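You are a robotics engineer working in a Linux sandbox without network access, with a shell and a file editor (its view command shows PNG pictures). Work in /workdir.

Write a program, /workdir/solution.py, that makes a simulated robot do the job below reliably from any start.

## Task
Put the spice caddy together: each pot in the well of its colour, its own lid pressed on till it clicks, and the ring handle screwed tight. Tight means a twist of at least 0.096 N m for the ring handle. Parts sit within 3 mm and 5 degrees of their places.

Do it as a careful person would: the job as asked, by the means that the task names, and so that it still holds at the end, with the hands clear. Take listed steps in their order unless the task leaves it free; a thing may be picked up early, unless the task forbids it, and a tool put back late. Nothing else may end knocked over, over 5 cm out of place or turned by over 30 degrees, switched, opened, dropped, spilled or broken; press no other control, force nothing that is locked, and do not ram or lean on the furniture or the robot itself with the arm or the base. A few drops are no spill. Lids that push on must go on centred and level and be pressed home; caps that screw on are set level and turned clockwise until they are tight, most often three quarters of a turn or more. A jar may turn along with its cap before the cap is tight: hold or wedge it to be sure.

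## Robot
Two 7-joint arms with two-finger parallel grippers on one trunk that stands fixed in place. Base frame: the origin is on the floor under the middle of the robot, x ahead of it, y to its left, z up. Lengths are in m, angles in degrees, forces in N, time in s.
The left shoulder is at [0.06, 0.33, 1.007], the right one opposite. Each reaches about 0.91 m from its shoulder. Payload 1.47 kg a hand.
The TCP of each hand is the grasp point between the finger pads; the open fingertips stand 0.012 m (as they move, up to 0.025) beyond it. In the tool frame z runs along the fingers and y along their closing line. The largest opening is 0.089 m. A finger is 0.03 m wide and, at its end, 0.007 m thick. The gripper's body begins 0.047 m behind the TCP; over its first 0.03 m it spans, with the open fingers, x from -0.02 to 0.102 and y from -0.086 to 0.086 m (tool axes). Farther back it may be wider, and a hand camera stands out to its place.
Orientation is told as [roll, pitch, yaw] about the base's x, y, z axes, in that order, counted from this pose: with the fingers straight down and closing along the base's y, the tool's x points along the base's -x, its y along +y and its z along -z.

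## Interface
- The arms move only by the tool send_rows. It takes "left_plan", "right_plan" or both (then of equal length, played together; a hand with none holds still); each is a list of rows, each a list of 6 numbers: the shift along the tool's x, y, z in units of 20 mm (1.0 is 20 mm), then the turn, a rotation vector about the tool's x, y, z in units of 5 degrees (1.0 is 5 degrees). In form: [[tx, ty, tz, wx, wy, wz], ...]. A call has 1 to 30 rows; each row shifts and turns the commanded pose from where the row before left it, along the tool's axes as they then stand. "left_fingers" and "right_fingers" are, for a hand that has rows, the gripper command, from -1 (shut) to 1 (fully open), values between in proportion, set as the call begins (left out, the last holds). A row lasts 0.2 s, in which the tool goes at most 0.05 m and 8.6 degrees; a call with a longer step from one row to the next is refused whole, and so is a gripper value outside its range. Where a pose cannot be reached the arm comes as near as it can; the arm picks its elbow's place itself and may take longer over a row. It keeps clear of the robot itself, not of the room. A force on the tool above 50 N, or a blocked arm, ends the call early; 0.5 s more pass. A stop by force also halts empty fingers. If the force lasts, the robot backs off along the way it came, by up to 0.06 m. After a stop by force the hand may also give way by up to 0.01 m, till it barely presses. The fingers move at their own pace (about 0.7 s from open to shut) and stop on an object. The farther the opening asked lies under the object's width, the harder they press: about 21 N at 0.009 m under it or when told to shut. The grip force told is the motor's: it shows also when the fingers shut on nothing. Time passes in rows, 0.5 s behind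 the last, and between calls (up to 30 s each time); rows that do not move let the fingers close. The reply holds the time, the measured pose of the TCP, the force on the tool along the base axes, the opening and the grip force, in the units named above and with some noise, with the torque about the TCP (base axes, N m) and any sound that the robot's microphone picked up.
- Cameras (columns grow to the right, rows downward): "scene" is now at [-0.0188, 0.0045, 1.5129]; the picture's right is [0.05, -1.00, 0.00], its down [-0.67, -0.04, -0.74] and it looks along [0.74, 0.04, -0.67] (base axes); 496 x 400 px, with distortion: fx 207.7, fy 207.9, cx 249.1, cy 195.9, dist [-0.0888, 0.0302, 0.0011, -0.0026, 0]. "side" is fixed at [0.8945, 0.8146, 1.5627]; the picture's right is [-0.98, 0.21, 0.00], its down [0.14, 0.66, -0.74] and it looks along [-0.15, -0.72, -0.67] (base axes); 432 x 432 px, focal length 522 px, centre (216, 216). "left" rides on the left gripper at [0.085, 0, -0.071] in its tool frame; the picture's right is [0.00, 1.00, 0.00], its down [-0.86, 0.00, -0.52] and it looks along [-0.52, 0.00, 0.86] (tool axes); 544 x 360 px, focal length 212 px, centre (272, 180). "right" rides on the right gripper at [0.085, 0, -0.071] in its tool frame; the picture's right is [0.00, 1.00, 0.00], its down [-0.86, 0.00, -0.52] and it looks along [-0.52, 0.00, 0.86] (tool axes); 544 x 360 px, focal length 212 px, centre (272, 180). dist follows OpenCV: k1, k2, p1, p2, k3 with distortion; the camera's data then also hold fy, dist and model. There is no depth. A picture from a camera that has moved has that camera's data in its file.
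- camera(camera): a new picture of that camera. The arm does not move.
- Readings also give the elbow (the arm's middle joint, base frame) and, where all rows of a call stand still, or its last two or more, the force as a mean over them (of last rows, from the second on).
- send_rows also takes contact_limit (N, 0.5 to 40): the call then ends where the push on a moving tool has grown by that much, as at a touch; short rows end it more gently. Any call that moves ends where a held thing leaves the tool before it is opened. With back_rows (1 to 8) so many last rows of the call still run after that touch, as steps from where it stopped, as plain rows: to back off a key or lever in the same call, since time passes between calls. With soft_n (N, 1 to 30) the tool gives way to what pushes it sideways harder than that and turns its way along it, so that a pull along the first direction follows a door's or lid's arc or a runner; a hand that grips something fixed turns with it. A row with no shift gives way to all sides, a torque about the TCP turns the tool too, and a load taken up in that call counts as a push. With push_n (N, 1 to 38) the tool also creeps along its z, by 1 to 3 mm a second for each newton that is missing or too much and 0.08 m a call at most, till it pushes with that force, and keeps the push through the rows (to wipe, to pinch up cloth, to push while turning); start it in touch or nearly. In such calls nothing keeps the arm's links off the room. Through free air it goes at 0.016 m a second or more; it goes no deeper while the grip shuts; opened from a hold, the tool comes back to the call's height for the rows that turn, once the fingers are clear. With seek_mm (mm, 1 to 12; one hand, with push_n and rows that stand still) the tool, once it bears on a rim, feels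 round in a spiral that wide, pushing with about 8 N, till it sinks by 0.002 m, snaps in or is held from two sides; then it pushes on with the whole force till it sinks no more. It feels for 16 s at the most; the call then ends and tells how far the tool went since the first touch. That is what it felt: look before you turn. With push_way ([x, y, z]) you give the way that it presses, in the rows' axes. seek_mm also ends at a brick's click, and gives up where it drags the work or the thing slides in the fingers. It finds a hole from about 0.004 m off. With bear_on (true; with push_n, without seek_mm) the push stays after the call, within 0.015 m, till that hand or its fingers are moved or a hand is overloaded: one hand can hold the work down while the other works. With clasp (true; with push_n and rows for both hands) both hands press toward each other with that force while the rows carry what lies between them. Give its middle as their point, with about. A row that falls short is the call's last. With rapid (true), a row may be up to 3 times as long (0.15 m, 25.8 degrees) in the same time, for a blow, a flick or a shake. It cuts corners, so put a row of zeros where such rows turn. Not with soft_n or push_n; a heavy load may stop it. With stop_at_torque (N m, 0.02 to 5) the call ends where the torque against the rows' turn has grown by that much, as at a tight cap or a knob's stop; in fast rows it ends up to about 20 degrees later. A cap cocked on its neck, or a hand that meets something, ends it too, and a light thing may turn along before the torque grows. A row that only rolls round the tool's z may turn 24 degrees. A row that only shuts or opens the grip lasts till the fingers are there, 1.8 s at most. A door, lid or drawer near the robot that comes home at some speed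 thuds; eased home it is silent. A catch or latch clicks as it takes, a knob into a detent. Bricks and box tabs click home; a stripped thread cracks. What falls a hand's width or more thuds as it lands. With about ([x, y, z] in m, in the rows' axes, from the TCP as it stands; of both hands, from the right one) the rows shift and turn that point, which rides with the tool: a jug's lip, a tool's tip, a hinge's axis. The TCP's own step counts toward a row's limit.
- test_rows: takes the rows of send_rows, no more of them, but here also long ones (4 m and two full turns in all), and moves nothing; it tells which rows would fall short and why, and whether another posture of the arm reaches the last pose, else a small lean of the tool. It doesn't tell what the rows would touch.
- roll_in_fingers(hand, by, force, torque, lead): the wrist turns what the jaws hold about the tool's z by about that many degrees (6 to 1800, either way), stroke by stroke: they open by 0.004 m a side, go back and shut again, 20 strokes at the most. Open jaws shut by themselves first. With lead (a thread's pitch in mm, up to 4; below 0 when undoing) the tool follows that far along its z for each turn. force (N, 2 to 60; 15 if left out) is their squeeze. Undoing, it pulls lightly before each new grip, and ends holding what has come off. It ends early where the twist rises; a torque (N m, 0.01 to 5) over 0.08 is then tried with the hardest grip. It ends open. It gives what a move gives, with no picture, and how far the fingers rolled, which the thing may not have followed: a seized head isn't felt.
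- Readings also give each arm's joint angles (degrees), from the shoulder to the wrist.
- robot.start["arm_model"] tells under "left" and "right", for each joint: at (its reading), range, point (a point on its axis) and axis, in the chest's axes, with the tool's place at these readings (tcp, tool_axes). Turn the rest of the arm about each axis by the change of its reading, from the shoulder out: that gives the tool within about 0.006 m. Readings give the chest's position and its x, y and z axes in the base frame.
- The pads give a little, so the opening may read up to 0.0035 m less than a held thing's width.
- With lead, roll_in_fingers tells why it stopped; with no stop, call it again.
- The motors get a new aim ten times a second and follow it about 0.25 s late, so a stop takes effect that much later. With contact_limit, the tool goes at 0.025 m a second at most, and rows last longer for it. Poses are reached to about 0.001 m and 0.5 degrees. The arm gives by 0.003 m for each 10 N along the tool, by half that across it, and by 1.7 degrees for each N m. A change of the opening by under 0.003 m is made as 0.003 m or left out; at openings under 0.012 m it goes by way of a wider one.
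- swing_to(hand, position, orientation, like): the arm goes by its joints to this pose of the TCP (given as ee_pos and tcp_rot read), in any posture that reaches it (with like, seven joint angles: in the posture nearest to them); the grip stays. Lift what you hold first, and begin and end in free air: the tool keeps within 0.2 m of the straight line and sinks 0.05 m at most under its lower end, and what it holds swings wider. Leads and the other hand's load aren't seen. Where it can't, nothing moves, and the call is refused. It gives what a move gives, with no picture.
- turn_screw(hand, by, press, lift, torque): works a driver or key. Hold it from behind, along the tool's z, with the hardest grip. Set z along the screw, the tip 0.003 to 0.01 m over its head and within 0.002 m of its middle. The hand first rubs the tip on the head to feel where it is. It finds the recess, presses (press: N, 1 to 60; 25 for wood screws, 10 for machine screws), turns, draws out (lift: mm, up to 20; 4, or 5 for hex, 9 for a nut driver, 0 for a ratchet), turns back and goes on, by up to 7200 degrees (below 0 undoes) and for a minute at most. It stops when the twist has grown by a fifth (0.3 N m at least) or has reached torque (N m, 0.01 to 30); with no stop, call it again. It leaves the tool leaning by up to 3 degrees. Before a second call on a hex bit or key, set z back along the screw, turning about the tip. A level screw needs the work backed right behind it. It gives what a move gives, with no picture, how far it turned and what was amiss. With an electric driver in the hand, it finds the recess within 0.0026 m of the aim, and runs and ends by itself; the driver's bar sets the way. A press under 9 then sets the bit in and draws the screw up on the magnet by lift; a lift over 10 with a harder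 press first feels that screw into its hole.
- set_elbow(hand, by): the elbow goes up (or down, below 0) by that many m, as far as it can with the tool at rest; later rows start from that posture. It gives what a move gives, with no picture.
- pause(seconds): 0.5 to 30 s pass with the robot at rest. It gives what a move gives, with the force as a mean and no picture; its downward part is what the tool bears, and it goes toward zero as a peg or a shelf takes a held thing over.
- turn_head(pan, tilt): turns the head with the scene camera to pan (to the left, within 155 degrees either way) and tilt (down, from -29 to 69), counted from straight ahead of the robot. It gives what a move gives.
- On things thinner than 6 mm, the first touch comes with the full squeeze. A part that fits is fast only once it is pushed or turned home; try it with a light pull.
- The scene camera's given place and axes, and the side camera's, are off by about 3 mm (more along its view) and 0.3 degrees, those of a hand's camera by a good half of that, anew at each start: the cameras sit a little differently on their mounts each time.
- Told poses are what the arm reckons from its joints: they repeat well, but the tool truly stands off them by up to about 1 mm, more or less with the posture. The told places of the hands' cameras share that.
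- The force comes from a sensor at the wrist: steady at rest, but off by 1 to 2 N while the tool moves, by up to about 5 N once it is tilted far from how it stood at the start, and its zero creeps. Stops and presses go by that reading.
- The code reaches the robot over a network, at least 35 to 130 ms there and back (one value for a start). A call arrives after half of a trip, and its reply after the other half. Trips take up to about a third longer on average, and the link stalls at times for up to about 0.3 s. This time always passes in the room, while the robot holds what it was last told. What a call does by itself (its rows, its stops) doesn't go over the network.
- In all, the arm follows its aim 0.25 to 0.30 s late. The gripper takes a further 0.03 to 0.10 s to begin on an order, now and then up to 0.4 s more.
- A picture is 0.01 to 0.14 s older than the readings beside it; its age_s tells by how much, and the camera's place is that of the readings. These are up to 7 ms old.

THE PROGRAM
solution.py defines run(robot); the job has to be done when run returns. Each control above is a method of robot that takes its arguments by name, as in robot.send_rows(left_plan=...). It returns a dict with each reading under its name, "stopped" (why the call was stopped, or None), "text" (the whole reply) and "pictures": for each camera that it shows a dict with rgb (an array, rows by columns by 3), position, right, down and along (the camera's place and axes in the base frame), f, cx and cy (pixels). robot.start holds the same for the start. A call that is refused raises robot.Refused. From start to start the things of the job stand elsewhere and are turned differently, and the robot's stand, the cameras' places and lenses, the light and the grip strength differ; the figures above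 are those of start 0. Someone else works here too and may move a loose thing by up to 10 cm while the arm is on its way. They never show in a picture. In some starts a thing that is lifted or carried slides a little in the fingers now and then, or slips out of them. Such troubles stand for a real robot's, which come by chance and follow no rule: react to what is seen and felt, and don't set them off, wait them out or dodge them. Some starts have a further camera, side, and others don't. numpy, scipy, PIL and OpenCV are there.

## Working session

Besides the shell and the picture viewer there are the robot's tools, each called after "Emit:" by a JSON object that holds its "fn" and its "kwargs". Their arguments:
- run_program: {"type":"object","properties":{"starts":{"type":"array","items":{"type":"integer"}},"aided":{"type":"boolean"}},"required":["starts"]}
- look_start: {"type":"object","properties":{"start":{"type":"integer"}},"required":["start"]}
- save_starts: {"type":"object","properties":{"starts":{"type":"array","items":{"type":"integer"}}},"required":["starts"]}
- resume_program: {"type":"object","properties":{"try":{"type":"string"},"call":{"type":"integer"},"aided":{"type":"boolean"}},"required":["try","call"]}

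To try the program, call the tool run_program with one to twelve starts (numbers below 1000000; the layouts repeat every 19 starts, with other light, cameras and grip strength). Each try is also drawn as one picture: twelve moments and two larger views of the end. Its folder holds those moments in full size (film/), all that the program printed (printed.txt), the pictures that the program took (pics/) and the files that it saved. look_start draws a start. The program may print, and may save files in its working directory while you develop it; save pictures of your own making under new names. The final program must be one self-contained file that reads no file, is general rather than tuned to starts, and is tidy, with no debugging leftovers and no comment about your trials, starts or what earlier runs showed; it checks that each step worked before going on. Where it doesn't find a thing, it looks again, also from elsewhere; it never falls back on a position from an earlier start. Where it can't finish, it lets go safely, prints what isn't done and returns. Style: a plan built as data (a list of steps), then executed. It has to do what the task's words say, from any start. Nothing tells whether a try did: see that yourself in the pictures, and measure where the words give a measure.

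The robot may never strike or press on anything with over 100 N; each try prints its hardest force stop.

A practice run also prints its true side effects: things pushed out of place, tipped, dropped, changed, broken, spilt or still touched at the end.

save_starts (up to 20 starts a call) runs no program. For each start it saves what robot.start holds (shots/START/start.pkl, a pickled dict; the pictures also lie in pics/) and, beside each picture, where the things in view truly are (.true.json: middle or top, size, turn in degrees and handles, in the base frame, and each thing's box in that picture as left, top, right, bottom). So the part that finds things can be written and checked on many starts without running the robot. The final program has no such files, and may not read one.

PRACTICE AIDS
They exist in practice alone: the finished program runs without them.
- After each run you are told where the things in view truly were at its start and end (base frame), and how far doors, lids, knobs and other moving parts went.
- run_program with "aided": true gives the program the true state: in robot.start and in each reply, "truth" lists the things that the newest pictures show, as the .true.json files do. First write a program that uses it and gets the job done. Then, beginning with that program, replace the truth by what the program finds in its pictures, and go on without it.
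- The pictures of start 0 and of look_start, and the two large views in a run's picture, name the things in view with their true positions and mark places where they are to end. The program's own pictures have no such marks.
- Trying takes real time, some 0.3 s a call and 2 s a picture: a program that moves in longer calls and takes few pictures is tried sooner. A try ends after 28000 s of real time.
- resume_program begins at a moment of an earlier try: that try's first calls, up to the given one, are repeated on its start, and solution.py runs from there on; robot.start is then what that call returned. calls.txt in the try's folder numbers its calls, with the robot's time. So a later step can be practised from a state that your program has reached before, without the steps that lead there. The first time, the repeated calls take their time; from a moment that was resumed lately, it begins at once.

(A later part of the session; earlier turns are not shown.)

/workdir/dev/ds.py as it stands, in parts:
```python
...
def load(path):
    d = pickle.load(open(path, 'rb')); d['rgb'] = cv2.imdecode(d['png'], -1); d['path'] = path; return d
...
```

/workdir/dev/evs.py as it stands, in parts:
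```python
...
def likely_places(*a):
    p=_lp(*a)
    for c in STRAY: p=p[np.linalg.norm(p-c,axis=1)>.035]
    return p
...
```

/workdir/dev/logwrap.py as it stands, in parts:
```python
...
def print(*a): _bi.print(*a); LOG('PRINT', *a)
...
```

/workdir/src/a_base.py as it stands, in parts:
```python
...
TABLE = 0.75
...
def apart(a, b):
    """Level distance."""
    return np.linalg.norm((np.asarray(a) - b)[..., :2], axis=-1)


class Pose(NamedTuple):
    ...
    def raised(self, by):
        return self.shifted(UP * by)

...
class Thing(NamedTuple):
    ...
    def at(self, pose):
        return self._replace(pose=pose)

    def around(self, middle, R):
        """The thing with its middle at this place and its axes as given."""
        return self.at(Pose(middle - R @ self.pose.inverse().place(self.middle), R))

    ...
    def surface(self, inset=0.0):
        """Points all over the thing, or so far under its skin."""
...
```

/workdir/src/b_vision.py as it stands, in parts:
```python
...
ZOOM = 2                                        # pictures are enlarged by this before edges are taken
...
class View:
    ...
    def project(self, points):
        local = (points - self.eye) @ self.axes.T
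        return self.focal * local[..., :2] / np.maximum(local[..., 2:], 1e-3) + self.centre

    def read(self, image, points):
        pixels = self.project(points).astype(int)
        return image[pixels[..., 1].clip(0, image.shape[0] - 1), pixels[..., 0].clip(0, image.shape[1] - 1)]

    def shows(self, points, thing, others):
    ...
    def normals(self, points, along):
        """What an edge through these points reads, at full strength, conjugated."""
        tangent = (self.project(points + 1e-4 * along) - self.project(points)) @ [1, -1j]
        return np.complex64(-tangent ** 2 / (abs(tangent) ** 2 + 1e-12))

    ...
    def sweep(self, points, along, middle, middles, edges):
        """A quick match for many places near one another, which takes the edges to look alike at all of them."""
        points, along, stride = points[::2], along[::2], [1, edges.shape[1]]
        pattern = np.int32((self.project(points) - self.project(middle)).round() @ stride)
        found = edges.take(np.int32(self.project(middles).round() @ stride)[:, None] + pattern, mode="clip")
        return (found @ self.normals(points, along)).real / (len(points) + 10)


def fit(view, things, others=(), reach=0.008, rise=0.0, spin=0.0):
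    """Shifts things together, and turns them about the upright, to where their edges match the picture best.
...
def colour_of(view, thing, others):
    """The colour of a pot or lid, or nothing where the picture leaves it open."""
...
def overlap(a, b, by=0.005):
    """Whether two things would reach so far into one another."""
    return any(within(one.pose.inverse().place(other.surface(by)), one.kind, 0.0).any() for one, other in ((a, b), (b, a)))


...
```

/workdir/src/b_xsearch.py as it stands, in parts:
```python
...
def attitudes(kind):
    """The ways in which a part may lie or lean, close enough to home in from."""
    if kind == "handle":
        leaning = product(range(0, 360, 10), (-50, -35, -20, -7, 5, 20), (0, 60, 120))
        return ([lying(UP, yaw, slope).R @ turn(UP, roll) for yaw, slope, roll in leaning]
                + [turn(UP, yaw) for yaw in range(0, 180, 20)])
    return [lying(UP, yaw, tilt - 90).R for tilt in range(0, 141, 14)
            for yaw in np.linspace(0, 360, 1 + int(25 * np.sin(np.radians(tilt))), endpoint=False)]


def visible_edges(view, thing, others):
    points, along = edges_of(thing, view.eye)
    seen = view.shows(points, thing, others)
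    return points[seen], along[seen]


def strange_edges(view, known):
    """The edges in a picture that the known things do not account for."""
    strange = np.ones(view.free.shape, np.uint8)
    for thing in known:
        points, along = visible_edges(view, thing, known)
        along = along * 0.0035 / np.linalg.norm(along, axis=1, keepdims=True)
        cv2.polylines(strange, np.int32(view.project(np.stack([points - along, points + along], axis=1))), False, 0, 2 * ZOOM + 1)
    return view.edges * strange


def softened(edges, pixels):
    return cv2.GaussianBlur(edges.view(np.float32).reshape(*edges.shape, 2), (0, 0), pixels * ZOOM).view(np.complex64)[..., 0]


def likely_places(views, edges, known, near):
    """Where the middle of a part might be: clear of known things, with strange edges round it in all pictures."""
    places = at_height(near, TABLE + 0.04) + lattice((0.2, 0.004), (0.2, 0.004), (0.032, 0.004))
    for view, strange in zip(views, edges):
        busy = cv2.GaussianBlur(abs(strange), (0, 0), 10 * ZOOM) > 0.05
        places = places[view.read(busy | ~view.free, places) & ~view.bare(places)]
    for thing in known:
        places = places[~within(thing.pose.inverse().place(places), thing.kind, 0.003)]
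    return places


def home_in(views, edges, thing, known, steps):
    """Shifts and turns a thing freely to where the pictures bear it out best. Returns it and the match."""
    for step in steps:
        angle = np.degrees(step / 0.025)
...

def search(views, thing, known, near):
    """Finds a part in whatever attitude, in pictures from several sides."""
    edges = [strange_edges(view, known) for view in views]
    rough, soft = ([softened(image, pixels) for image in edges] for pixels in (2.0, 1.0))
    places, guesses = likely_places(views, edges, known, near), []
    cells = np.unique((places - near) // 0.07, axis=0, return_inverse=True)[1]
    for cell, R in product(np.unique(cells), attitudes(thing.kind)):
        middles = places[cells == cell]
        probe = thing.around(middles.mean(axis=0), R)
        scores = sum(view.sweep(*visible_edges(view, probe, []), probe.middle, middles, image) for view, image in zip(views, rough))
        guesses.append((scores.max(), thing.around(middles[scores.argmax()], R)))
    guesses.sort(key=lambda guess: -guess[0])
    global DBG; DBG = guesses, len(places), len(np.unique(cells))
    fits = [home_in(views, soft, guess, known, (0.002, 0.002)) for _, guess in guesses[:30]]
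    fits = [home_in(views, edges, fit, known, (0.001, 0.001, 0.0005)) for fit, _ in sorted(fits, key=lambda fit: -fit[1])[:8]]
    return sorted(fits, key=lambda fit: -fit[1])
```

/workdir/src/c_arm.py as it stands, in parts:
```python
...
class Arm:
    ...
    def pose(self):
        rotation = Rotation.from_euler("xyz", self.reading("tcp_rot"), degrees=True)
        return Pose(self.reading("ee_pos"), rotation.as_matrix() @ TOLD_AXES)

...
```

```bash
cd /workdir && sed -n 1,270p src/d_job.py
```

```text
# ---------------------------------------------------------------- grips

HOVER = 0.055
STAND_UP_TILT = 56
STROKE = 90
RING_WIDTHS = (0.007, 0.039)                    # between its faces and across its rim
OPENINGS = {"pot": 0.061, "lid": 0.04, "handle": 0.058}    # for letting go
RING_TILTS = (20, 26, 32, 38)
TIGHT = 0.15                                    # N m: the least twist that passes, with a margin
YAWS = range(0, 360, 15)


class Grip(NamedTuple):
    pose: Pose                                  # of the tool, in the thing's frame
    width: float                                # what the fingers close on
    opening: float                              # on the way in and out
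    cost: float


def corner_grip(corner, R, width):
    """The tool pose that puts the pads' low corner at a point."""
    return Pose(corner - R @ [-0.015, 0, fingertip(width)], R)


def ring_grip(heading, tilt, width):
    R = tool_axes(heading, tilt)
    return Pose(UP * RING_MIDDLE - R[:, 2] * (fingertip(width) - 0.009), R)


def shaft_grip(handle, heading, tilt, roll):
    """Grips a lying handle by the bulge of its shaft, the fingertips just clear of the table."""
    width, opening, bulge = 0.0155, 0.034, handle.pose.place(UP * 0.032)
    R = turn(way(heading), roll) @ tool_axes(heading, tilt)
    slope = np.tan(np.radians(max(tilt, 1)))
    behind = (min(0.007 / slope, 0.03 * np.cos(np.radians(tilt))) - 0.007 * slope) / 2
    pose = corner_grip(bulge - way(heading) * behind, R, width)
    tips = pose.place([(x, y, fingertip(width)) for x in (-0.015, 0.015) for y in (-0.024, 0.024)])
    across = np.cross(R[:, 1], way(heading))
    pose = pose.shifted(across / across[2] * (bulge[2] - 0.007 - tips[:, 2].min()))
    return Grip(handle.pose.inverse() @ pose, width, opening, abs(roll) / 4 + abs(tilt - 25) / 30)


def grips_for(thing):
    if thing.kind == "handle" and thing.stands:
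        return [Grip(ring_grip(heading, tilt, 0.007), 0.007, 0.036, (tilt - 20) / 6)
                for heading, tilt in product((0, 180), RING_TILTS)]
    if thing.kind == "handle":
        direction = bearing(thing.pose.R[:, 2])
        return [shaft_grip(thing, direction + end, tilt, roll)
                for end, tilt, roll in product((0, 180), (0, 12, 25, 35, 45), range(-20, 21, 5))]
    width, opening, behind, height = {"pot": (0.05, 0.064, 0.003, 0.015), "lid": (0.016, 0.04, 0.007, 0.0195)}[thing.kind]
    return [Grip(corner_grip(UP * height - way(heading) * behind, tool_axes(heading, tilt), width), width, opening,
                 (tilt - 31) / 6) for heading, tilt in product(YAWS, (31, 38, 45))]


def stand_up_grip(handle):
    return shaft_grip(handle, bearing(-handle.pose.R[:, 2]), STAND_UP_TILT, 0)._replace(cost=0.0)


class Move(NamedTuple):
    cost: float
    arm: Arm
    grip: Grip
    goal: Pose                                  # of the thing


# ---------------------------------------------------------------- the job

VIEWPOINTS = [(0.61, 0.12), (0.61, 0.32), (0.72, 0.2)]      # for the left camera; the right one's lie opposite


class Job:
    def __init__(self, robot):
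        readings = dict(robot.start)
        self.arms = [Arm(robot, side, readings) for side in ("left", "right")]
        self.things = {}                        # the plate, the handle and the loose parts by name, as last seen
        self.mounted = set()
        self.room = Room()

    # ---- finding things

    def look_from(self, arm, x, y, height):
        """A picture from above a point of the table, or from as near to that as the arm reaches."""
        R = tool_axes(0, 28)
        pose = Pose([x, y, TABLE + height] - R @ CAMERA, R)
        while arm.slack(pose) < 0.01:
            pose = pose.shifted(-0.01 * way(arm.radial(pose.p)))
        self.travel(arm, pose, WIDE)
        return arm.look()

    def survey(self, arm, x, y):
        """Looks down on the table from high above and notes what is there."""
        view = self.look_from(arm, x, y * arm.sign, 0.40)
        seen = find_things(view, self.things, self.mounted)
        for thing in seen.values():
            self.note(thing)
        self.room.note(view, self.present())
        return seen

    def note(self, thing):
        """Remembers a thing. A handle on the stud goes along with the plate."""
        if thing.kind == "plate" and "handle" in self.mounted:
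            handle = self.things["handle"]
            self.note(handle.at(thing.pose @ self.things["plate"].pose.inverse() @ handle.pose))
        self.things[thing.name] = thing

    def find(self, name):
        """Looks for a thing, first from near where it was last, then from the other viewpoints."""
        last = self.things[name].middle if name in self.things else [0.61, 0.0]
        viewpoints = [(arm, x, y) for arm in self.arms for x, y in VIEWPOINTS]
        for arm, x, y in sorted(viewpoints, key=lambda v: abs(apart(last[:2], [v[1], v[2] * v[0].sign]) - 0.14) + v[1]):
            seen = self.survey(arm, x, y)
            if name in seen:
                return seen[name]
        raise Setback(f"the {name} is nowhere to be seen")

    def sight_plate(self, view, held=()):
        others = [thing for thing in self.things.values() if thing.kind != "plate"]
        plate = refit_plate(view, self.things["plate"], self.mounted, [*others, *held])
        self.note(plate or find_plate(view, self.mounted) or self.things["plate"])
        if not plate:
            raise Setback("the plate is not where it was")
        return plate

    def present(self, but=""):
        """Everything that is known to be on the table."""
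        parts = assembly(self.things["plate"], self.mounted)[1:] if "plate" in self.things else []
        return [thing for thing in [*self.things.values(), *parts] if thing.name != but]

    def bulks(self, but=""):
        return np.vstack([np.zeros((0, 4))] + [thing.bulk() for thing in self.present(but)])

    # ---- choosing how to move a thing

    @staticmethod
    def effort(arm, pose, opening, bulks):
        """How awkward a tool pose is: infinite where it is out of reach or in something's way."""
        slack = min(arm.slack(pose), arm.slack(pose.raised(HOVER)))
        if slack < 0.006:
            return np.inf
        twist = abs(arm.lean_and_heading(pose)[2] - arm.radial(pose.p))
        clear = clearance(pose.place(hand_points(opening)), bulks)
        if twist > 140 or clear < -0.002:
            return np.inf
        return twist / 60 + max(0.0, 0.025 - slack) / 0.008 + max(0.0, 0.01 - clear) / 0.002

    def choose(self, thing, grips, goals):
        """The easiest way to take a thing to one of the goals; goals(arm, grip) gives (pose, cost) pairs."""
        bulks, best = self.bulks(but=thing.name), None
        starts = [(grip.cost + self.effort(arm, thing.pose @ grip.pose, grip.opening, bulks), arm, grip)
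                  for arm, grip in product(self.arms, grips)]
        for cost, arm, grip in sorted(starts, key=lambda start: start[0]):
            if cost >= (best.cost - 0.5 if best else np.inf):
                break
            for goal, extra in goals(arm, grip):
                total = cost + extra + self.effort(arm, goal @ grip.pose, grip.opening, bulks)
                if total < (best.cost if best else np.inf):
                    best = Move(total, arm, grip, goal)
        return best

    def move_to_seat(self, thing):
        seat = seat_of(self.things["plate"], thing.kind, thing.colour)

        def goals(arm, grip):
            if thing.kind != "handle":
                return [(upright(seat, yaw), 0.0) for yaw in YAWS]
            first = upright(seat, arm.radial(seat) + STROKE / 2 - bearing(grip.pose.R[:, 0]))
            last = first.turned(turn(UP, -STROKE), seat)
            return [(first, self.effort(arm, last @ grip.pose, grip.opening, []))]

        return self.choose(thing, grips_for(thing), goals) if thing.stands else None

    def move_to_stopover(self, thing):
        """A move to a bare place on the table from which the thing is easier to take further."""
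        bulks = self.bulks(but=thing.name)
        spots = self.room.spots(bulks, thing.middle)
        yaws = YAWS if thing.kind == "handle" else [0]
        onward = [(pose, self.move_to_seat(thing.at(pose)), cost)
                  for (spot, cost), yaw in product(spots, yaws) for pose in [upright(spot, yaw)]]
        standing = [(pose.turned(turn(UP, yaw), pose.p), cost + move.cost) for pose, move, cost in onward if move
                    for yaw in ([0] if thing.kind == "handle" else YAWS)]
        if thing.stands:
            return self.choose(thing, grips_for(thing), lambda arm, grip: standing)
        move = self.choose(thing, [stand_up_grip(thing)], lambda arm, grip: standing)
        if move:
            return move
        laid = []
        for (spot, cost), yaw in product(spots, YAWS):
            handle = thing.at(lying(spot - way(yaw) * 0.052 + UP * 0.0115, yaw, LYING_SLOPE))
            grip = stand_up_grip(handle)
            laid.append((handle.pose, cost + min(self.effort(arm, handle.pose @ grip.pose, grip.opening, bulks)
                                                 for arm in self.arms)))
        laid = sorted(laid, key=lambda goal: goal[1])[:60]
        return self.choose(thing, grips_for(thing), lambda arm, grip: laid)

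    # ---- moving things

    def travel(self, arm, goal, opening=None):
        """Takes the hand to a pose, over whatever is in the way, with the other hand parked."""
        for other in self.arms:
            if other is not arm and apart(other.aim.p, other.parking.p) > 0.01:
                self.pass_over(other, other.parking)
        self.pass_over(arm, goal, opening)

    def pass_over(self, arm, goal, opening=None):
        points = hand_points(max(arm.opening, opening or 0.0))
        if arm.load:
            rims = [r * way(a) + UP * z for r, z in OUTLINE[arm.load.kind] for a in range(0, 360, 60)]
            points = np.vstack([points, arm.load.pose.place(rims)])
        bulks = np.vstack([self.bulks(), [0, 0, 9, TABLE + 0.005]])
        for level in np.arange(min(arm.aim.p[2], goal.p[2]), TABLE + 0.35, 0.01):
            ends = [pose.raised(max(0.0, level - pose.p[2])) for pose in (arm.aim, goal)]
            if all(clearance(pose.place(points), bulks) > 0.01 for pose in arm.between(*ends, step=0.015)):
                break
        else:
            ends = []
        arm.glide([*ends, goal], step=0.03 if arm.load else 0.045, opening=opening)

    def sight(self, arm, thing, reach):
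        """Looks at a thing from close by."""
        view, others = arm.look(), self.present(but=thing.name)
        seen = refine(view, thing, others, reach)
        if not seen or thing.colour and colour_of(view, seen, others) not in ("", thing.colour):
            raise Setback(f"the {thing.name} is not where it was")
        self.note(seen)
        return seen

    def pick(self, thing, move):
        arm, grip = move.arm, move.grip
        self.travel(arm, (thing.pose @ grip.pose).raised(HOVER), WIDE)
        thing = self.sight(arm, thing, 0.01)
        pose = thing.pose @ grip.pose
        arm.glide([pose.raised(HOVER - 0.01)], opening=grip.opening)
        if not arm.lower(pose, 8, still=1):
            raise Setback(f"the fingers met something on the way to the {thing.name}")
        thing = self.sight(arm, thing, 0.003)
        arm.fingers(0)
        if abs(arm.opening - grip.width) > 0.004:
            raise Setback(f"the fingers did not get the {thing.name}")
        held = arm.pose.inverse() @ thing.pose
        arm.load, arm.load_width = thing.at(held.shifted([0, -held.place(grip.pose.p)[1], 0])), arm.opening
        arm.taken_from = self.things.pop(thing.name)
        arm.glide([pose.raised(0.03)], step=0.015)

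    def let_go(self, arm):
        """Opens the fingers and draws them up, clear of the thing."""
        thing, arm.load = arm.held, None
        self.note(thing)
        arm.fingers(OPENINGS[thing.kind])
        arm.glide([arm.aim.raised(0.1 if thing.kind == "handle" else 0.07)])

    def set_down(self, arm, goal):
        """Puts the held thing on the table in about the given pose."""
        pose = goal @ arm.load.pose.inverse()
        self.travel(arm, pose.raised(0.015))
        if not arm.lower(pose.raised(-0.0015), 6, step=0.003) and arm.pose.p[2] > pose.p[2] + 0.009:
            raise Setback(f"something is in the way of the {arm.load.name}")
        self.let_go(arm)

    def sight_seat(self, move):
        """Sights the seat and the held thing in one picture. Returns the seat."""
        arm, kind, colour = move.arm, move.arm.load.kind, move.arm.load.colour
        pose = move.goal @ arm.load.pose.inverse()
        lift, back = {"pot": (0.051, 0.05), "lid": (0.025, 0.05), "handle": (0.075, 0.095)}[kind]
        self.travel(arm, pose.shifted(UP * lift - way(bearing(pose.R[:, 0])) * back))
        view = arm.look()
        if not arm.holds:
            raise Setback(f"the {arm.load.name} has slipped out")
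        arm.load = in_hand(view, arm.load)
        plate = self.sight_plate(view, [arm.held])
```

```bash
cd /workdir && sed -n 270,520p src/d_job.py
```

```text
        plate = self.sight_plate(view, [arm.held])
        if kind != "lid":
            return seat_of(plate, kind, colour)
        pot = refine(view, Thing("pot", colour, upright(well_of(plate, colour))), [*self.present(), arm.held], 0.003)
        if not pot:
            raise Setback(f"the {colour} pot is not in its well")
        return pot.pose.place(UP * LID_SEAT)

    def insert(self, move):
        """Lowers the held thing into its seat, and feels for the seat if it comes to rest on the edge.

        Returns the tool's push while the thing still hung free.
        """
        arm, seat = move.arm, self.sight_seat(move)
        pose = Pose(seat, move.goal.R) @ arm.load.pose.inverse()
        self.travel(arm, pose.raised(0.016))
        arm.rest()
        free = arm.push

        def height():
            return arm.held.pose.p[2] - seat[2]

        arm.lower(pose.raised(-0.002), 8, step=0.003, still=3)
        if not arm.bear(free + 3.5) or height() < -0.003:
            raise Setback(f"the {arm.load.name} found no seat")
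        if height() > 0.0026 and arm.load.kind != "handle":
            arm.load = in_hand(arm.look(), arm.load)
        if height() > 0.009:
            raise Setback(f"something is in the way of the {arm.load.name}")
        if height() > 0.0026:
            arm.send([STILL] * 5, push_n=8, seek_mm=4, push_way=(-arm.aim.R[2]).tolist())
            arm.aim = arm.pose
            arm.bear(free + 3.5)
        if height() > 0.004:
            raise Setback(f"the {arm.load.name} did not go in")
        return free

    def take(self, name):
        """Picks a part up so that it can go to its seat, by way of stopovers if need be. Returns the move."""
        thing = self.find(name)
        if "plate" not in self.things:
            self.find("plate")
        for _ in range(3):
            move = self.move_to_seat(thing)
            if move:
                self.pick(thing, move)
                return move
            move = self.move_to_stopover(thing)
            if not move:
                break
            self.pick(thing, move)
            self.set_down(move.arm, move.goal)
            thing = self.things[name].settled()
        raise Setback(f"there is no way to take the {name} to its place")

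    def mount(self, name):
        self.mounted.add(name)
        if name != "handle":
            del self.things[name]

    # ---- the steps of the plan; each raises a Setback unless it finds its work done

    def get_ready(self):
        for arm in self.arms:
            arm.unfold()
        for arm in reversed(self.arms):
            self.survey(arm, *VIEWPOINTS[0])

    def seat_pot(self, colour):
        name = f"{colour} pot"
        move = self.take(name)
        self.insert(move)
        self.let_go(move.arm)
        move.arm.fingers(WIDE)
        view = move.arm.look()
        well = well_of(self.sight_plate(view), colour)
        pot = refine(view, self.things[name].at(upright(well)), self.present(), 0.006)
        if not pot or apart(pot.pose.p, well) > 0.003:
            raise Setback(f"the {name} does not sit in its well")
        self.mount(name)

    def close_lid(self, colour):
        name = f"{colour} lid"
        move = self.take(name)
        arm = move.arm
        arm.sounds = ""
        self.insert(move)
        for force in (18, 24, 30):
            if "snap" not in arm.sounds:
                arm.lower(arm.aim.raised(-0.035), force, step=0.002)
        if "snap" not in arm.sounds:
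            raise Setback(f"the {name} did not click")
        self.let_go(arm)
        self.mount(name)

    def start_handle(self):
        move = self.take("handle")
        arm = move.arm
        free = self.insert(move)
        seat = seat_of(self.things["plate"], "handle", "")
        arm.move([arm.aim.turned(turn(UP, -angle), seat) for angle in range(5, STROKE + 1, 5)], still=3)
        if not arm.bear(free - 2.8):
            raise Setback("the thread has not taken")
        arm.bear(free + 1)
        self.let_go(arm)
        yaw = bearing(self.things["handle"].pose.R[:, 0])
        self.note(Thing("handle", "", upright(seat, yaw)))
        self.mount("handle")

    def screw_handle(self):
        """Turns the ring down in quarter turns, held by its faces and across its rim by turns, then tightens it."""
        axis = self.find("plate").pose.p

        def effort(arm, tilt, headings):
            poses = [upright(axis) @ ring_grip(heading, tilt, RING_WIDTHS[0]) for heading in headings]
            return tilt / 6 + sum(self.effort(arm, pose, OPENINGS["handle"], []) for pose in poses)

        arm, tilt = min(product(self.arms, RING_TILTS), key=lambda pair: effort(*pair, pair[0].radial(axis) + np.r_[-50, 55]))
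        radial, snug = arm.radial(axis), False
        for stroke in range(26):
            ring = bearing(self.things["handle"].pose.R[:, 0])
            quarters, by_faces = int((radial + 60 - ring) // 90), 2 * round((radial + 10 - ring) / 180)
            if snug and effort(arm, tilt, ring + 90 * by_faces - np.r_[0, 15]) < np.inf:
                quarters = by_faces
            width = RING_WIDTHS[quarters % 2]
            grip = ring_grip(90 * quarters, tilt, width)
            if stroke:
                arm.glide([self.things["handle"].pose @ grip])
            else:
                self.reach_for_ring(arm, grip)
            arm.rest()
            idle = arm.twist(self.things["handle"].pose.p)
            arm.fingers(0)
            if abs(arm.opening - width) > 0.004:
                raise Setback("the fingers did not get the ring")
            twist = self.tighten(arm, idle) if snug else 0.0
            snug = not snug and not self.turn_ring(arm, ring + 90 * quarters - radial + STROKE / 2, stop_at_torque=0.1)
            arm.fingers(OPENINGS["handle"])
            if twist > TIGHT:
                return
        raise Setback("the handle does not get tight")

    def reach_for_ring(self, arm, grip):
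        self.travel(arm, (self.things["handle"].pose @ grip).raised(HOVER), WIDE)
        self.sight_plate(arm.look())
        pose = self.things["handle"].pose @ grip
        arm.glide([pose.raised(HOVER - 0.01)], opening=OPENINGS["handle"])
        if not arm.lower(pose, 8):
            raise Setback("the fingers met something on the way to the ring")

    def turn_ring(self, arm, angle, **options):
        """Turns the held ring clockwise. Returns False where a limit given in the options ended the turn."""
        def screwed(pose, by):
            return pose.turned(turn(UP, -by), handle.pose.p).raised(-PITCH * by / 360)

        handle, heading = self.things["handle"], bearing(arm.pose.R[:, 0])
        shares = np.linspace(0, 1, int(angle / 5) + 2)[1:]
        whole = arm.move([screwed(arm.aim, angle * share) for share in shares], **options)
        self.note(handle.at(screwed(handle.pose, wrap(heading - bearing(arm.pose.R[:, 0])))))
        return whole

    def tighten(self, arm, idle):
        """Edges the held ring on against the growing twist. Returns the highest twist that it bore."""
        twists = [0.0]
        while len(twists) < 14 and twists[-1] < 1.7 * TIGHT:
            self.turn_ring(arm, 1.2, still=3)
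            twists.append(arm.twist(self.things["handle"].pose.p) - idle)
        return max(twists)

    def stand_clear(self):
        self.recover()
        for arm in self.arms:
            self.pass_over(arm, arm.parking, WIDE)

    # ---- after a setback

    def put_back(self, arm, attempt):
        """Puts the load where it came from or, at later attempts, on another bare spot."""
        arm.lower(arm.aim.raised(0.02), 8)
        thing, bulks = arm.taken_from, self.bulks()
        goals = [thing.pose] + [thing.pose.shifted(at_height(spot - thing.middle, 0))
                                for spot, _ in self.room.spots(bulks, thing.middle)]
        goals = [goal for goal in goals if not any(overlap(thing.at(goal), other) for other in self.present())
                 and self.effort(arm, goal @ arm.load.pose.inverse(), OPENINGS[thing.kind], bulks) < np.inf]
        self.set_down(arm, goals[attempt % len(goals)] if goals else thing.pose)

    def free_hand(self, arm, attempt):
        if arm.load:
            arm.rest()
        if arm.holds:
            self.put_back(arm, attempt)
        elif arm.load:
            self.note(arm.held.settled())
            arm.load = None
        elif arm.reading("finger_force") > 2 and arm.opening > 0.002:
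            arm.fingers(arm.opening + 0.012)
        if arm.aim.p[2] < TABLE + 0.17:
            arm.glide([arm.aim.raised(0.08)])

    def recover(self):
        """Puts down what a hand still holds and draws the hands up."""
        for arm in self.arms:
            for attempt in range(5):
                try:
                    self.free_hand(arm, attempt)
                    break
                except Setback as setback:
                    print(f"freeing the {arm.side} hand: {setback}")


class Step(NamedTuple):
    what: str
    action: object
    arguments: tuple = ()
    attempts: int = 5


PLAN = [
    Step("get ready and look over the table", Job.get_ready),
    *(Step(f"put the {colour} pot in its well", Job.seat_pot, (colour,)) for colour in COLOURS),
    *(Step(f"press the {colour} lid on", Job.close_lid, (colour,)) for colour in COLOURS),
    Step("set the ring handle on the stud", Job.start_handle),
    Step("screw the ring handle tight", Job.screw_handle),
    Step("draw the hands back", Job.stand_clear),
]


def carry_out(job, step):
    for _ in range(step.attempts):
        try:
            step.action(job, *step.arguments)
            return True
        except Setback as setback:
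            print(f"{step.what}: {setback}")
            job.recover()
    return False


def run(robot):
    job = Job(robot)
    for index, step in enumerate(PLAN):
        if not carry_out(job, step):
            job.stand_clear()
            print("Not done: " + "; ".join(left.what for left in PLAN[index:]))
            return
    print("The spice caddy is together.")
```

```bash
cd /workdir && cat dev/logwrap.py dev/evs.py dev/dropper.py dev/study.py dev/vt.py dev/ds.py
```

```text
# ------------- development logging
import pickle as _pk, sys as _sys, time as _time, traceback as _tb, builtins as _bi
_log = open('log.txt', 'w')
def LOG(*a): _log.write(' '.join(map(str, a)) + '\n'); _log.flush()
def print(*a): _bi.print(*a); LOG('PRINT', *a)
np.set_printoptions(suppress=True, linewidth=200, precision=4)
def _who():
    f = _sys._getframe(2); out = []
    while f:
        if f.f_code.co_name not in ('call', 'send', 'move', 'run', '_run', 'carry_out', '<module>', 'look', 'pass_over', 'bring') and f.f_globals is globals(): out.append(f.f_code.co_name)
        f = f.f_back
    return '<'.join(out[:3])
class _Spy:
    def __init__(s, r): s.r = r; s.start = r.start; s.Refused = r.Refused; s.n = 0; s.job = None; s.t = _time.process_time()
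    def __getattr__(s, name):
        def f(**kw):
            cpu = _time.process_time() - s.t
            rep = getattr(s.r, name)(**kw); s.n += 1; who = _who()
            if name == 'camera':
                p = rep['pictures'][kw['camera']]; p['truth'] = _S['truth'] = rep.get('truth') or []
                arm = [a for a in s.job.arms if a.side == kw['camera']][0]
                d = {k: v for k, v in p.items() if k != 'rgb'}; d['png'] = cv2.imencode('.png', np.asarray(p['rgb']))[1]
                T = lambda t: t and (t.kind, t.colour, t.pose.p, t.pose.R)
                d.update(who=who, cam=kw['camera'], opening=arm.opening, tool=tuple(arm.pose), load=T(arm.load), things=[T(t) for t in s.job.things.values()], mounted=set(s.job.mounted), shift=arm.camera_shift)
                _pk.dump(d, open(f'v{s.n:03d}.pkl', 'wb')); LOG(s.n, 'camera', kw['camera'], who, f'cpu={cpu:.1f}' if cpu > .5 else '')
            else:
                h = kw.get('hand') or ('left' if 'left_plan' in kw else 'right')
                extra = [l[:170] for l in rep['text'].split('\n') if not l.startswith(('left_', 'right_', 'chest', 'head', 'clock')) and 'joints allow' not in l]
                opt = {k.replace(h + '_', ''): round(v, 2) for k, v in kw.items() if isinstance(v, (int, float))}
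                LOG(s.n, who, h[0], f"t={rep['clock']}", (np.array(rep[h + '_ee_pos']) * 1e3).round(1).tolist(), rep[h + '_tcp_rot'], 'F', rep[h + '_wrist_force'], 'Mz', rep[h + '_moment'][2], 'o', rep[h + '_opening'], opt or '', extra or '', f'cpu={cpu:.1f}' if cpu > .5 else '')
            s.t = _time.process_time()
            return rep
        return f
_Job_init = Job.__init__
def _init(self, robot): _Job_init(self, robot); robot.job = self
Job.__init__ = _init
_carry = carry_out
def carry_out(job, step): LOG('=====', step.what); return _carry(job, step)
_run = run
def run(robot):
    try: _run(_Spy(robot))
    except Exception: LOG(_tb.format_exc()); raise
def _from_truth(t):
    n = t['name']; c = np.array(t['centre'], float); w = n.split()
    if n == 'caddy plate': return Thing('plate', '', upright(at_height(c, TABLE), t['yaw'] + 45))
    if n == 'ring handle':
        if t['tilt'] < 20: return Thing('handle', '', upright(c - UP * .052, t['yaw']))
        P = lying(c, t['yaw'] - 90, t['tilt'] - 90); return Thing('handle', '', P.shifted(-P.R[:, 2] * .052))
    if n.endswith('spice pot'): return Thing('pot', w[0], upright(c - UP * .02))
    if n.endswith('pot lid'): return Thing('lid', w[0], upright(c - UP * .019))
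_S = {'score': 0, 'truth': []}
_fit = fit
def fit(*a, **k):
    r = _fit(*a, **k); _S['score'] = r[1]; return r
def _err(t):
    if t is None: return 'NONE'
    for x in _S['truth']:
        T = _from_truth(x)
        if T and T.name == t.name:
            a = wrap(2 * (bearing(t.pose.R[:, 0]) - bearing(T.pose.R[:, 0]))) / 2
            return f"err {((t.middle - T.middle) * 1e3).round(1).tolist()}" + (f' yaw {a:.1f}' if t.kind in ('plate', 'handle') else '') + f" tilt {x.get('tilt')}"
    return f"at {(t.middle * 1e3).round(1).tolist()}"
def _spy(name, arg, post=lambda a, r: r):
    g = globals()[name]
    def f(*a, **k):
        r = g(*a, **k)
        if 'find_' not in _sys._getframe(1).f_code.co_name: LOG('   V', name, a[arg].name, 'stands' if a[arg].stands else '', f"m={_S['score']:.2f}", _err(post(a, r)))
        return r
    globals()[name] = f
_spy('refine', 1); _spy('refit_plate', 1); _spy('in_hand', 1, lambda a, r: r.at(a[0].tool @ r.pose))
_find_things = find_things
def find_things(*a):
    r = _find_things(*a); LOG('   V found', {n: (t.middle[:2] * 1e3).round().astype(int).tolist() for n, t in r.items()}); return r
exec(open('dev/vt.py').read()); exec(open('src/b_xsearch.py').read())
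cv2.setNumThreads(1)
def cases():
    for r in sorted(glob.glob('runs/01[89]*')):
        L=open(r+'/log.txt').read().split('\n')
        for i,l in enumerate(L):
            if l.startswith('DROP'): p=np.array([float(x) for x in l[l.index('[')+1:-1].split()])
            if l.startswith('LANDED'):
                ns=[int(x.split()[0]) for x in L[i-12:i] if ' camera ' in x][-3:]; D=[load(f'{r}/v{n:03d}.pkl') for n in ns]
                name=l[7:l.index(' {')]; t=eval(l[l.index('{'):l.index('}')+1]); K={TH(x).name:TH(x) for x in D[0]['things']}; me=K.pop(name)
                known=assembly(K['plate'],D[0]['mounted'])[1:]+list(K.values())
                yield f'{r[5:8]}/{r[14:]}/{ns[0]}',D,me,known,t,K['plate'].pose.p+p
_lp=likely_places
def likely_places(*a):
    p=_lp(*a)
    for c in STRAY: p=p[np.linalg.norm(p-c,axis=1)>.035]
    return p
def strays(D,t,known): return [np.array(x['centre']) for d in D for x in d['truth'] if x['name']!=t['name'] and ('pot' in x['name'] or 'handle' in x['name']) and min(np.linalg.norm(k.middle-x['centre']) for k in known)>.008]
if __name__=='__main__':
  for i,(tag,D,me,known,t,near) in enumerate(cases()):
    if not eval(sys.argv[1]): continue
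    STRAY=strays(D,t,known); V=[mk(d,d['shift']) for d in D]; t0=time.time(); F=search(V,me,known,near); c=np.array(t['centre']); G,npl,nc=DBG
    rank=next((k for k,(s,g) in enumerate(G) if np.linalg.norm(g.middle-c)<.008 and abs(np.degrees(np.arccos(g.pose.R[2,2]))-t['tilt'])<16),None)
    f,m=F[0]; wrong=[round(float(m),2) for g,m in F if np.linalg.norm(g.middle-c)>.008][:1]
    print(i,tag,me.name,'tilt',t['tilt'],f'-> {np.degrees(np.arccos(f.pose.R[2,2])):.0f} err',((f.middle-c)*1e3).round(1),f'm={m:.2f} wrong',wrong,'rank',rank,f'places {npl} cells {nc} t={time.time()-t0:.0f}',flush=True)
    cv2.imwrite(f'dev/s{i:02d}.png',np.vstack([draw(v,[f],known,box=(c,100),k=1,tag=tag) for v in V]))

# ------------- development: opens the fingers part way through a carry
_rng = np.random.default_rng()
class _Drop:
    plan = {}       # kind -> chance
    rows = None; near = .13; given = None
_move = Arm.move
def _dropping_move(self, stops, step=0.045, still=0, **options):
    job = self.robot.job
    if self.holds and _Drop.given is not self.taken_from:
        _Drop.given = self.taken_from
        f = _sys._getframe(1); names = []
        while f: names.append(f.f_code.co_name); f = f.f_back
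        _Drop.rows = _rng.uniform(0, .16) if _rng.random() < _Drop.plan.get(self.load.kind, 0) and 'rescue' not in names else None
    if self.holds and _Drop.rows is not None:
        poses = [self.aim]
        for stop in stops: poses += self.between(poses[-1], stop, .005)
        seat = seat_of(job.things['plate'], self.load.kind, self.load.colour)
        for a, b in zip(poses, poses[1:]):
            p = (b @ self.load.pose).p
            if apart(p, seat) + max(0, p[2] - seat[2] - .012) * .5 < _Drop.rows and p[2] > TABLE + .02:
                _Drop.rows = None
                _move(self, [s for s in stops[:1] if apart(s.p, self.aim.p) < .003 and s.p[2] <= b.p[2] + .001] + [b], step)
                LOG('DROP', self.load.name, (p - job.things['plate'].pose.p).round(3)); self.fingers(self.opening + .01); self.rest()
                _move(self, [self.aim.raised(.03)]); self.fingers(0)
                _Drop.last = self.load.name, p
                raise Setback('dropped on purpose')
    return _move(self, stops, step, still, **options)
Arm.move = _dropping_move
def _run(robot):
    job = Job(robot); job.get_ready()
    mode = MODE if MODE else ['pot', 'lid', 'lid'][_rng.integers(3)]
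    _Drop.plan = {'pot': {'pot': .8}, 'lid': {'lid': .85, 'handle': 1}, 'handle': {'handle': 1}}[mode]
    for step in PLAN[1:5] if mode == 'pot' else PLAN[1:10]:
        LOG('=====', step.what); _Drop.last = None
        try: step.action(job, *step.arguments)
        except Setback as s:
            LOG('SETBACK', s); job.recover()
            if _Drop.last:
                name, p = _Drop.last; arm = job.arms[int(p[1] < 0)]
                for dx, dy in ((-.12, 0), (-.02, .13), (-.02, -.13)): job.look_from(arm, p[0] + dx, p[1] + dy, .26)
                w = name.split()
                for t in _S['truth']:
                    if w[0] in t['name'] and ('lid' in t['name']) == (w[-1] == 'lid') and w[-1] in t['name']:
                        LOG('LANDED', name, t, 'from plate', (np.array(t['centre']) - job.things['plate'].pose.p).round(3))
                job.things.pop(name, None)
import sys; sys.path.insert(0,'dev')
from ds import *
import time
exec(open('src/a_base.py').read()); exec(open('src/b_vision.py').read())
_t=open('dev/truthvision.py').read(); exec(_t[_t.index('def from_truth'):_t.index('def find_things')])
def mk(d, shift=None):
    return View(d, Pose(*d['tool']), d['opening'], np.zeros(3) if shift is None else shift)
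def truths(d): return {t.name:t for t in map(from_truth,d['truth']) if t}
def TH(t): return t and Thing(t[0],t[1],Pose(t[2],t[3]))
_cal={}
def cal(run,cam):
    if (run,cam) not in _cal:
        p=f'{run}/cal_{cam}.npy'
        if not os.path.exists(p):
            S=[camera_error(mk(d),d['opening']) for d in map(load,sorted(glob.glob(run+'/v*.pkl'))) if d['cam']==cam and d['opening']>.087 and not d['who'].startswith('survey')]
            np.save(p,np.median(S,axis=0) if S else np.zeros(3))
        _cal[run,cam]=np.load(p)
    return _cal[run,cam]
def mkc(d): return mk(d,cal(os.path.dirname(d['path']),d['cam']))
def draw(v,things,others=(),box=None,k=1,tag=''):
    im=np.ascontiguousarray(v.rgb[:,:,::-1].clip(0,255).astype(np.uint8)); im[~v.free]=im[~v.free]//2+np.uint8([60,0,0])
    if k!=1: im=cv2.resize(im,None,fx=k,fy=k)
    for t in things:
        p,a=edges_of(t,v.eye); s=v.shows(p,t,[*things,*others])
        for u in v.project(p[s]): cv2.circle(im,(int(u[0]*k),int(u[1]*k)),1,(255,0,255),-1) if k>=1 else im.__setitem__((min(max(int(u[1]*k),0),im.shape[0]-1),min(max(int(u[0]*k),0),im.shape[1]-1)),(255,0,255))
    if box is not None:
        c,h=(v.project(box[0])*k).astype(int),int(box[1]*k); im=cv2.copyMakeBorder(im,h,h,h,h,0)[max(c[1],0):max(c[1],0)+2*h,max(c[0],0):max(c[0],0)+2*h].copy()
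    cv2.putText(im,tag,(3,14),0,.45,(0,255,255),1); return im
import sys, glob, pickle, os, cv2, numpy as np
np.set_printoptions(suppress=True, linewidth=200, precision=4)
def load(path):
    d = pickle.load(open(path, 'rb')); d['rgb'] = cv2.imdecode(d['png'], -1); d['path'] = path; return d
def P(run, n): return load(glob.glob(f'runs/{run}/v{n:03d}.pkl')[0])
def files(pat): return sorted(glob.glob(f'runs/{pat}/v*.pkl'))
def grid(ims, n):
    h = max(i.shape[0] for i in ims); w = max(i.shape[1] for i in ims)
    ims = [cv2.copyMakeBorder(i, 0, h - i.shape[0], 0, w - i.shape[1], 0) for i in ims]
    while len(ims) % n: ims.append(np.zeros_like(ims[0]))
    return np.vstack([np.hstack(ims[i:i + n]) for i in range(0, len(ims), n)])
def bgr(d, k=1, box=None):
    im = np.ascontiguousarray(d['rgb'][:, :, ::-1])
    if box: im = im[box[1]:box[3], box[0]:box[2]]
    im = cv2.resize(im, None, fx=k, fy=k, interpolation=cv2.INTER_CUBIC)
    cv2.putText(im, d['path'][5:-4].replace('start', ''), (3, 14), 0, .45, (0, 255, 255), 1); return im
if __name__ == '__main__':
    ims = [bgr(load(f), float(sys.argv[1])) for a in sys.argv[3:] for f in sorted(glob.glob(f'runs/{a}.pkl'))]
    cv2.imwrite('dev/m.png', grid(ims, int(sys.argv[2])))
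```

```bash
cd /workdir && cat dev/slips.py; python3 dev/slips.py '01[4-7]*' 2>&1 | cut -c1-220 | head -60; python3 - <<'E'
import pickle,glob
s=pickle.load(open('shots/0/start.pkl','rb'))
for j in s['arm_model']['left']['joints'] if 'joints' in s['arm_model']['left'] else s['arm_model']['left'].items(): print(j)
E
```

```text
exec(open('dev/vt.py').read())
import re
for r in sorted(x for a in sys.argv[1:] for x in glob.glob(f'runs/{a}')):
    if not os.path.exists(r+'/log.txt'): continue
    L=open(r+'/log.txt').read().split('\n'); p0=None
    for i,l in enumerate(L):
        m=re.match(r'(\d+) (\S+) \w t=(\S+) (\[.*?\])',l)
        if not m: continue
        if m[2].startswith('fingers<pick'): p0,t0,n0=np.array(eval(m[4])),float(m[3]),int(m[1])
        if 'left the tool' in l:
            n=int(m[1]); F=[f for f in files(r[5:])]; b=load([f for f in F if int(f[-7:-4])<n][-1]); p=np.array(eval(m[4]))
            th=[t for t in b['truth'] if 'pot' in t['name'] or 'handle' in t['name']]; pb=load([f for f in F if int(f[-7:-4])<n0][-1]); name=min([t for t in pb['truth'] if 'pot' in t['name'] or 'handle' in t['name']],key=lambda t:np.linalg.norm((np.array(t['centre'])-p0/1e3)[:2]))['name']
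            pl=TH([t for t in b['things'] if t[0]=='plate'][0]).pose.p; out='?'
            for f in [f for f in F if int(f[-7:-4])>n][:6]:
                t=[t for t in load(f)['truth'] if t['name']==name]
                if t: out=f"{f[-8:-4]} tilt {t[0].get('tilt')} z {t[0]['centre'][2]} off {apart(np.array(t[0]['centre']),p/1e3):.3f} plate {apart(np.array(t[0]['centre']),pl):.3f}"; break
            print(r[5:],n,name,m[2][:24],f'dt={float(m[3])-t0:.1f} xy={apart(p,p0):.0f} dz={p[2]-p0[2]:.0f} to plate {apart(p/1e3,pl):.3f} ->',out)
015_start0 125 red pot lid glide<pick<close_lid dt=1.5 xy=0 dz=30 to plate 0.207 -> v129 tilt 0 z 0.769 off 0.006 plate 0.201
015_start1 91 blue pot lid glide<travel<aim_at_seat dt=3.5 xy=180 dz=61 to plate 0.064 -> v095 tilt 0 z 0.769 off 0.049 plate 0.112
017_start8 38 white spice pot glide<pick<take dt=1.8 xy=0 dz=30 to plate 0.144 -> v046 tilt 0 z 0.77 off 0.002 plate 0.143
017_start8 72 red spice pot glide<travel<sight_seat dt=3.5 xy=133 dz=45 to plate 0.161 -> v076 tilt 0 z 0.77 off 0.087 plate 0.239
017_start9 200 ring handle glide<travel<set_down dt=27.8 xy=0 dz=61 to plate 0.234 -> ?
('at', [80.95, -19.08, -57.36, 122.32, -17.38, 69.1, -148.65])
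('range', [[-175.0, 175.0], [-116.0, 118.0], [-175.0, 175.0], [-3.0, 181.0], [-175.0, 175.0], [-95.0, 178.0], [-175.0, 175.0]])
('point', [[0.06, 0.33, 0.0], [0.06, 0.33, 0.0], [0.0449, 0.4246, 0.2769], [0.0928, 0.4051, 0.2862], [0.4005, 0.2445, 0.2334], [0.4005, 0.2445, 0.2334], [0.4657, 0.2051, 0.1364]])
('axis', [[0.0, 0.0, -1.0], [0.9875, 0.1574, 0.0], [0.0514, -0.3229, -0.9451], [0.4074, 0.8708, -0.2753], [-0.7981, 0.486, 0.3562], [0.5214, 0.8533, 0.0041], [-0.0026, -0.0032, 1.0]])
('slides', [False, False, False, False, False, False, False])
('tcp', [0.466, 0.2056, -0.0134])
('tool_axes', [[-1.0, 0.0014, -0.0026], [0.0014, 1.0, 0.0032], [0.0026, 0.0032, -1.0]])
```

```bash
cd /workdir && python3 - <<'E'
import re
s=open('src/b_xsearch.py').read()
a=s.index('def strange_edges'); b=s.index('def likely_places')
s=s[:a]+'''def softened(edges, pixels):
    parts = edges.view(np.float32).reshape(*edges.shape, 2)
    return cv2.GaussianBlur(parts, (0, 0), pixels * ZOOM).view(np.complex64)[..., 0]


def strange_edges(view, known):
    """The edges in a picture that the known things do not account for."""
    expected = np.zeros_like(view.edges)
    for thing in known:
        points, along = visible_edges(view, thing, known)
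        along = along / np.linalg.norm(along, axis=1, keepdims=True)
        for slide in np.linspace(-0.003, 0.003, 13):
            expected[view.pixels(points + slide * along)] = view.normals(points, along)
    agreement = view.edges * softened(expected, 0.8)
    return view.edges * (agreement.real <= np.maximum(0.6 * abs(agreement), 0.04 * abs(view.edges)))


'''+s[b:]
a=s.index('def search(')
s=s[:a]+'''def could_rest(thing, known, play):
    """Whether a thing is borne by the table or by known things without reaching into them, within some play."""
    sunk = thing.at(thing.pose.raised(-0.007 - play))
    near = [other for other in known if apart(other.middle, thing.middle) < 0.15]
    return (thing.surface()[:, 2].min() > TABLE - play and not any(overlap(thing, other, play) for other in near)
            and (sunk.surface()[:, 2].min() < TABLE or any(overlap(sunk, other, 0.0) for other in near)))


def search(views, thing, known, near):
    """Finds a part in whatever attitude, in pictures from several sides."""
    edges = [strange_edges(view, known) for view in views]
    rough, soft = ([softened(image, pixels) for image in edges] for pixels in (2.0, 1.0))
    places, guesses, leads = likely_places(views, edges, known, near), [], []
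    cells = np.unique((places - near) // 0.07, axis=0, return_inverse=True)[1]
    for cell, R in product(np.unique(cells), attitudes(thing.kind)):
        middles = places[cells == cell]
        probe = thing.around(middles.mean(axis=0), R)
        scores = sum(view.sweep(*visible_edges(view, probe, []), probe.middle, middles, image) for view, image in zip(views, rough))
        guesses.append((scores.max(), thing.around(middles[scores.argmax()], R)))
    guesses.sort(key=lambda guess: -guess[0])
    for _, guess in guesses[:600]:
        rivals = sum(np.linalg.norm(lead.middle - guess.middle) < 0.012 for lead in leads)
        if len(leads) < 40 and rivals < 5 and could_rest(guess, known, 0.007):
            leads.append(guess)
    global DBG; DBG = [(0,g) for g in leads], len(places), len(np.unique(cells))
    fits = [home_in(views, soft, guess, known, (0.002, 0.002)) for guess in leads]
    fits = [home_in(views, edges, fit, known, (0.001, 0.001, 0.0005)) for fit, _ in sorted(fits, key=lambda fit: -fit[1])[:10]]
    return sorted(fits, key=lambda fit: -fit[1])

'''
s=s.replace("range(0, 141, 14)","range(0, 181, 15)").replace("1 + int(25 * np.sin","1 + int(24 * np.sin")
open('src/b_xsearch.py','w').write(s)
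s=open('src/b_vision.py').read()
s=s.replace('''    def read(self, image, points):
        pixels = self.project(points).astype(int)
        return image[pixels[..., 1].clip(0, image.shape[0] - 1), pixels[..., 0].clip(0, image.shape[1] - 1)]
''','''    def pixels(self, points):
        """The rows and columns at which points show, kept within the picture."""
        columns, rows = np.moveaxis(self.project(points).astype(int), -1, 0)
        return rows.clip(0, self.free.shape[0] - 1), columns.clip(0, self.free.shape[1] - 1)

    def read(self, image, points):
        return image[self.pixels(points)]
''')
s=s.replace("one.kind, 0.0).any() for one, other in","one.kind, -1e-4).any() for one, other in")
open('src/b_vision.py','w').write(s)
s=open('dev/evs.py').read()
s=s.replace("    cv2.imwrite(f'dev/s{i","    for g,m in F[:4]: print('      ',f'{m:.2f} d={np.linalg.norm(g.middle-c)*1e3:.0f} tilt {np.degrees(np.arccos(g.pose.R[2,2])):.0f}',could_rest(g,known,.004),[colour_of(v,g,known) for v in V] if g.colour else '')\n    cv2.imwrite(f'dev/s{i")
open('dev/evs.py','w').write(s)
E
export OMP_NUM_THREADS=1 OPENBLAS_NUM_THREADS=1; (python3 dev/evs.py 'i in (15,20,11)' > dev/o0 2>&1 & python3 dev/evs.py 'i in (29,3,8,14,22)' > dev/o1 2>&1; wait); cat dev/o0 dev/o1
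```

```text
11 019/11/196 handle tilt 55 -> 56 err [-0.2 -0.1 -1.5] m=0.24 wrong [0.17] rank 0 places 6764 cells 35 t=116
       0.24 d=2 tilt 56 True 
       0.23 d=2 tilt 55 True 
       0.22 d=7 tilt 56 False 
       0.20 d=4 tilt 58 True 
15 019/14/116 white lid tilt 17 -> 16 err [0.1 0.3 0.5] m=0.26 wrong [0.18] rank 5 places 7669 cells 34 t=30
       0.26 d=1 tilt 16 True ['white', 'white', 'white']
       0.26 d=0 tilt 17 True ['white', 'white', 'white']
       0.26 d=0 tilt 17 True ['white', 'white', 'white']
       0.25 d=1 tilt 16 True ['white', 'white', 'white']
20 019/15/99 white lid tilt 24 -> 23 err [ 0.  -0.6  0. ] m=0.36 wrong [0.21] rank 0 places 5134 cells 42 t=37
       0.36 d=1 tilt 23 True ['white', 'white', 'white']
       0.36 d=1 tilt 24 True ['white', 'white', 'white']
       0.36 d=1 tilt 23 True ['white', 'white', 'white']
       0.36 d=1 tilt 23 True ['white', 'white', 'white']
3 018/13/55 white pot tilt 0 -> 0 err [-0.4  1.5  0. ] m=0.48 wrong [0.27] rank 0 places 7929 cells 38 t=43
       0.48 d=2 tilt 0 True ['', 'white', '']
       0.48 d=2 tilt 0 True ['', 'white', '']
       0.47 d=2 tilt 1 True ['', 'white', '']
       0.47 d=1 tilt 0 True ['', 'white', 'white']
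8 018/15/78 red pot tilt 17 -> 15 err [ 0.3 -0.3  0.5] m=0.38 wrong [] rank 0 places 6246 cells 37 t=41
       0.38 d=1 tilt 15 True ['red', 'red', 'red']
       0.37 d=1 tilt 17 True ['red', 'red', 'red']
       0.37 d=0 tilt 17 True ['red', 'red', 'red']
       0.37 d=0 tilt 17 True ['red', 'red', 'red']
14 019/13/224 handle tilt 96 -> 95 err [-0.7  0.8 -1. ] m=0.52 wrong [0.31] rank 0 places 7184 cells 31 t=91
       0.52 d=2 tilt 95 True 
       0.52 d=2 tilt 96 True 
       0.50 d=1 tilt 96 True 
       0.49 d=1 tilt 95 True 
22 019/15/145 green lid tilt 69 -> 71 err [-0.4  0.   0.5] m=0.36 wrong [0.23] rank 0 places 7380 cells 35 t=36
       0.36 d=1 tilt 71 False ['green', 'green', 'green']
       0.35 d=1 tilt 70 True ['green', 'green', 'green']
       0.35 d=1 tilt 70 True ['green', 'green', 'green']
       0.35 d=1 tilt 70 True ['green', 'green', 'green']
29 019/18/133 white lid tilt 0 -> 1 err [0.5 1.7 0.5] m=0.35 wrong [0.28] rank 0 places 9249 cells 35 t=34
       0.35 d=2 tilt 1 True ['white', 'white', 'white']
       0.35 d=2 tilt 0 True ['white', 'white', 'white']
       0.35 d=2 tilt 1 True ['white', 'white', 'white']
       0.35 d=2 tilt 2 True ['white', 'white', 'white']
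```

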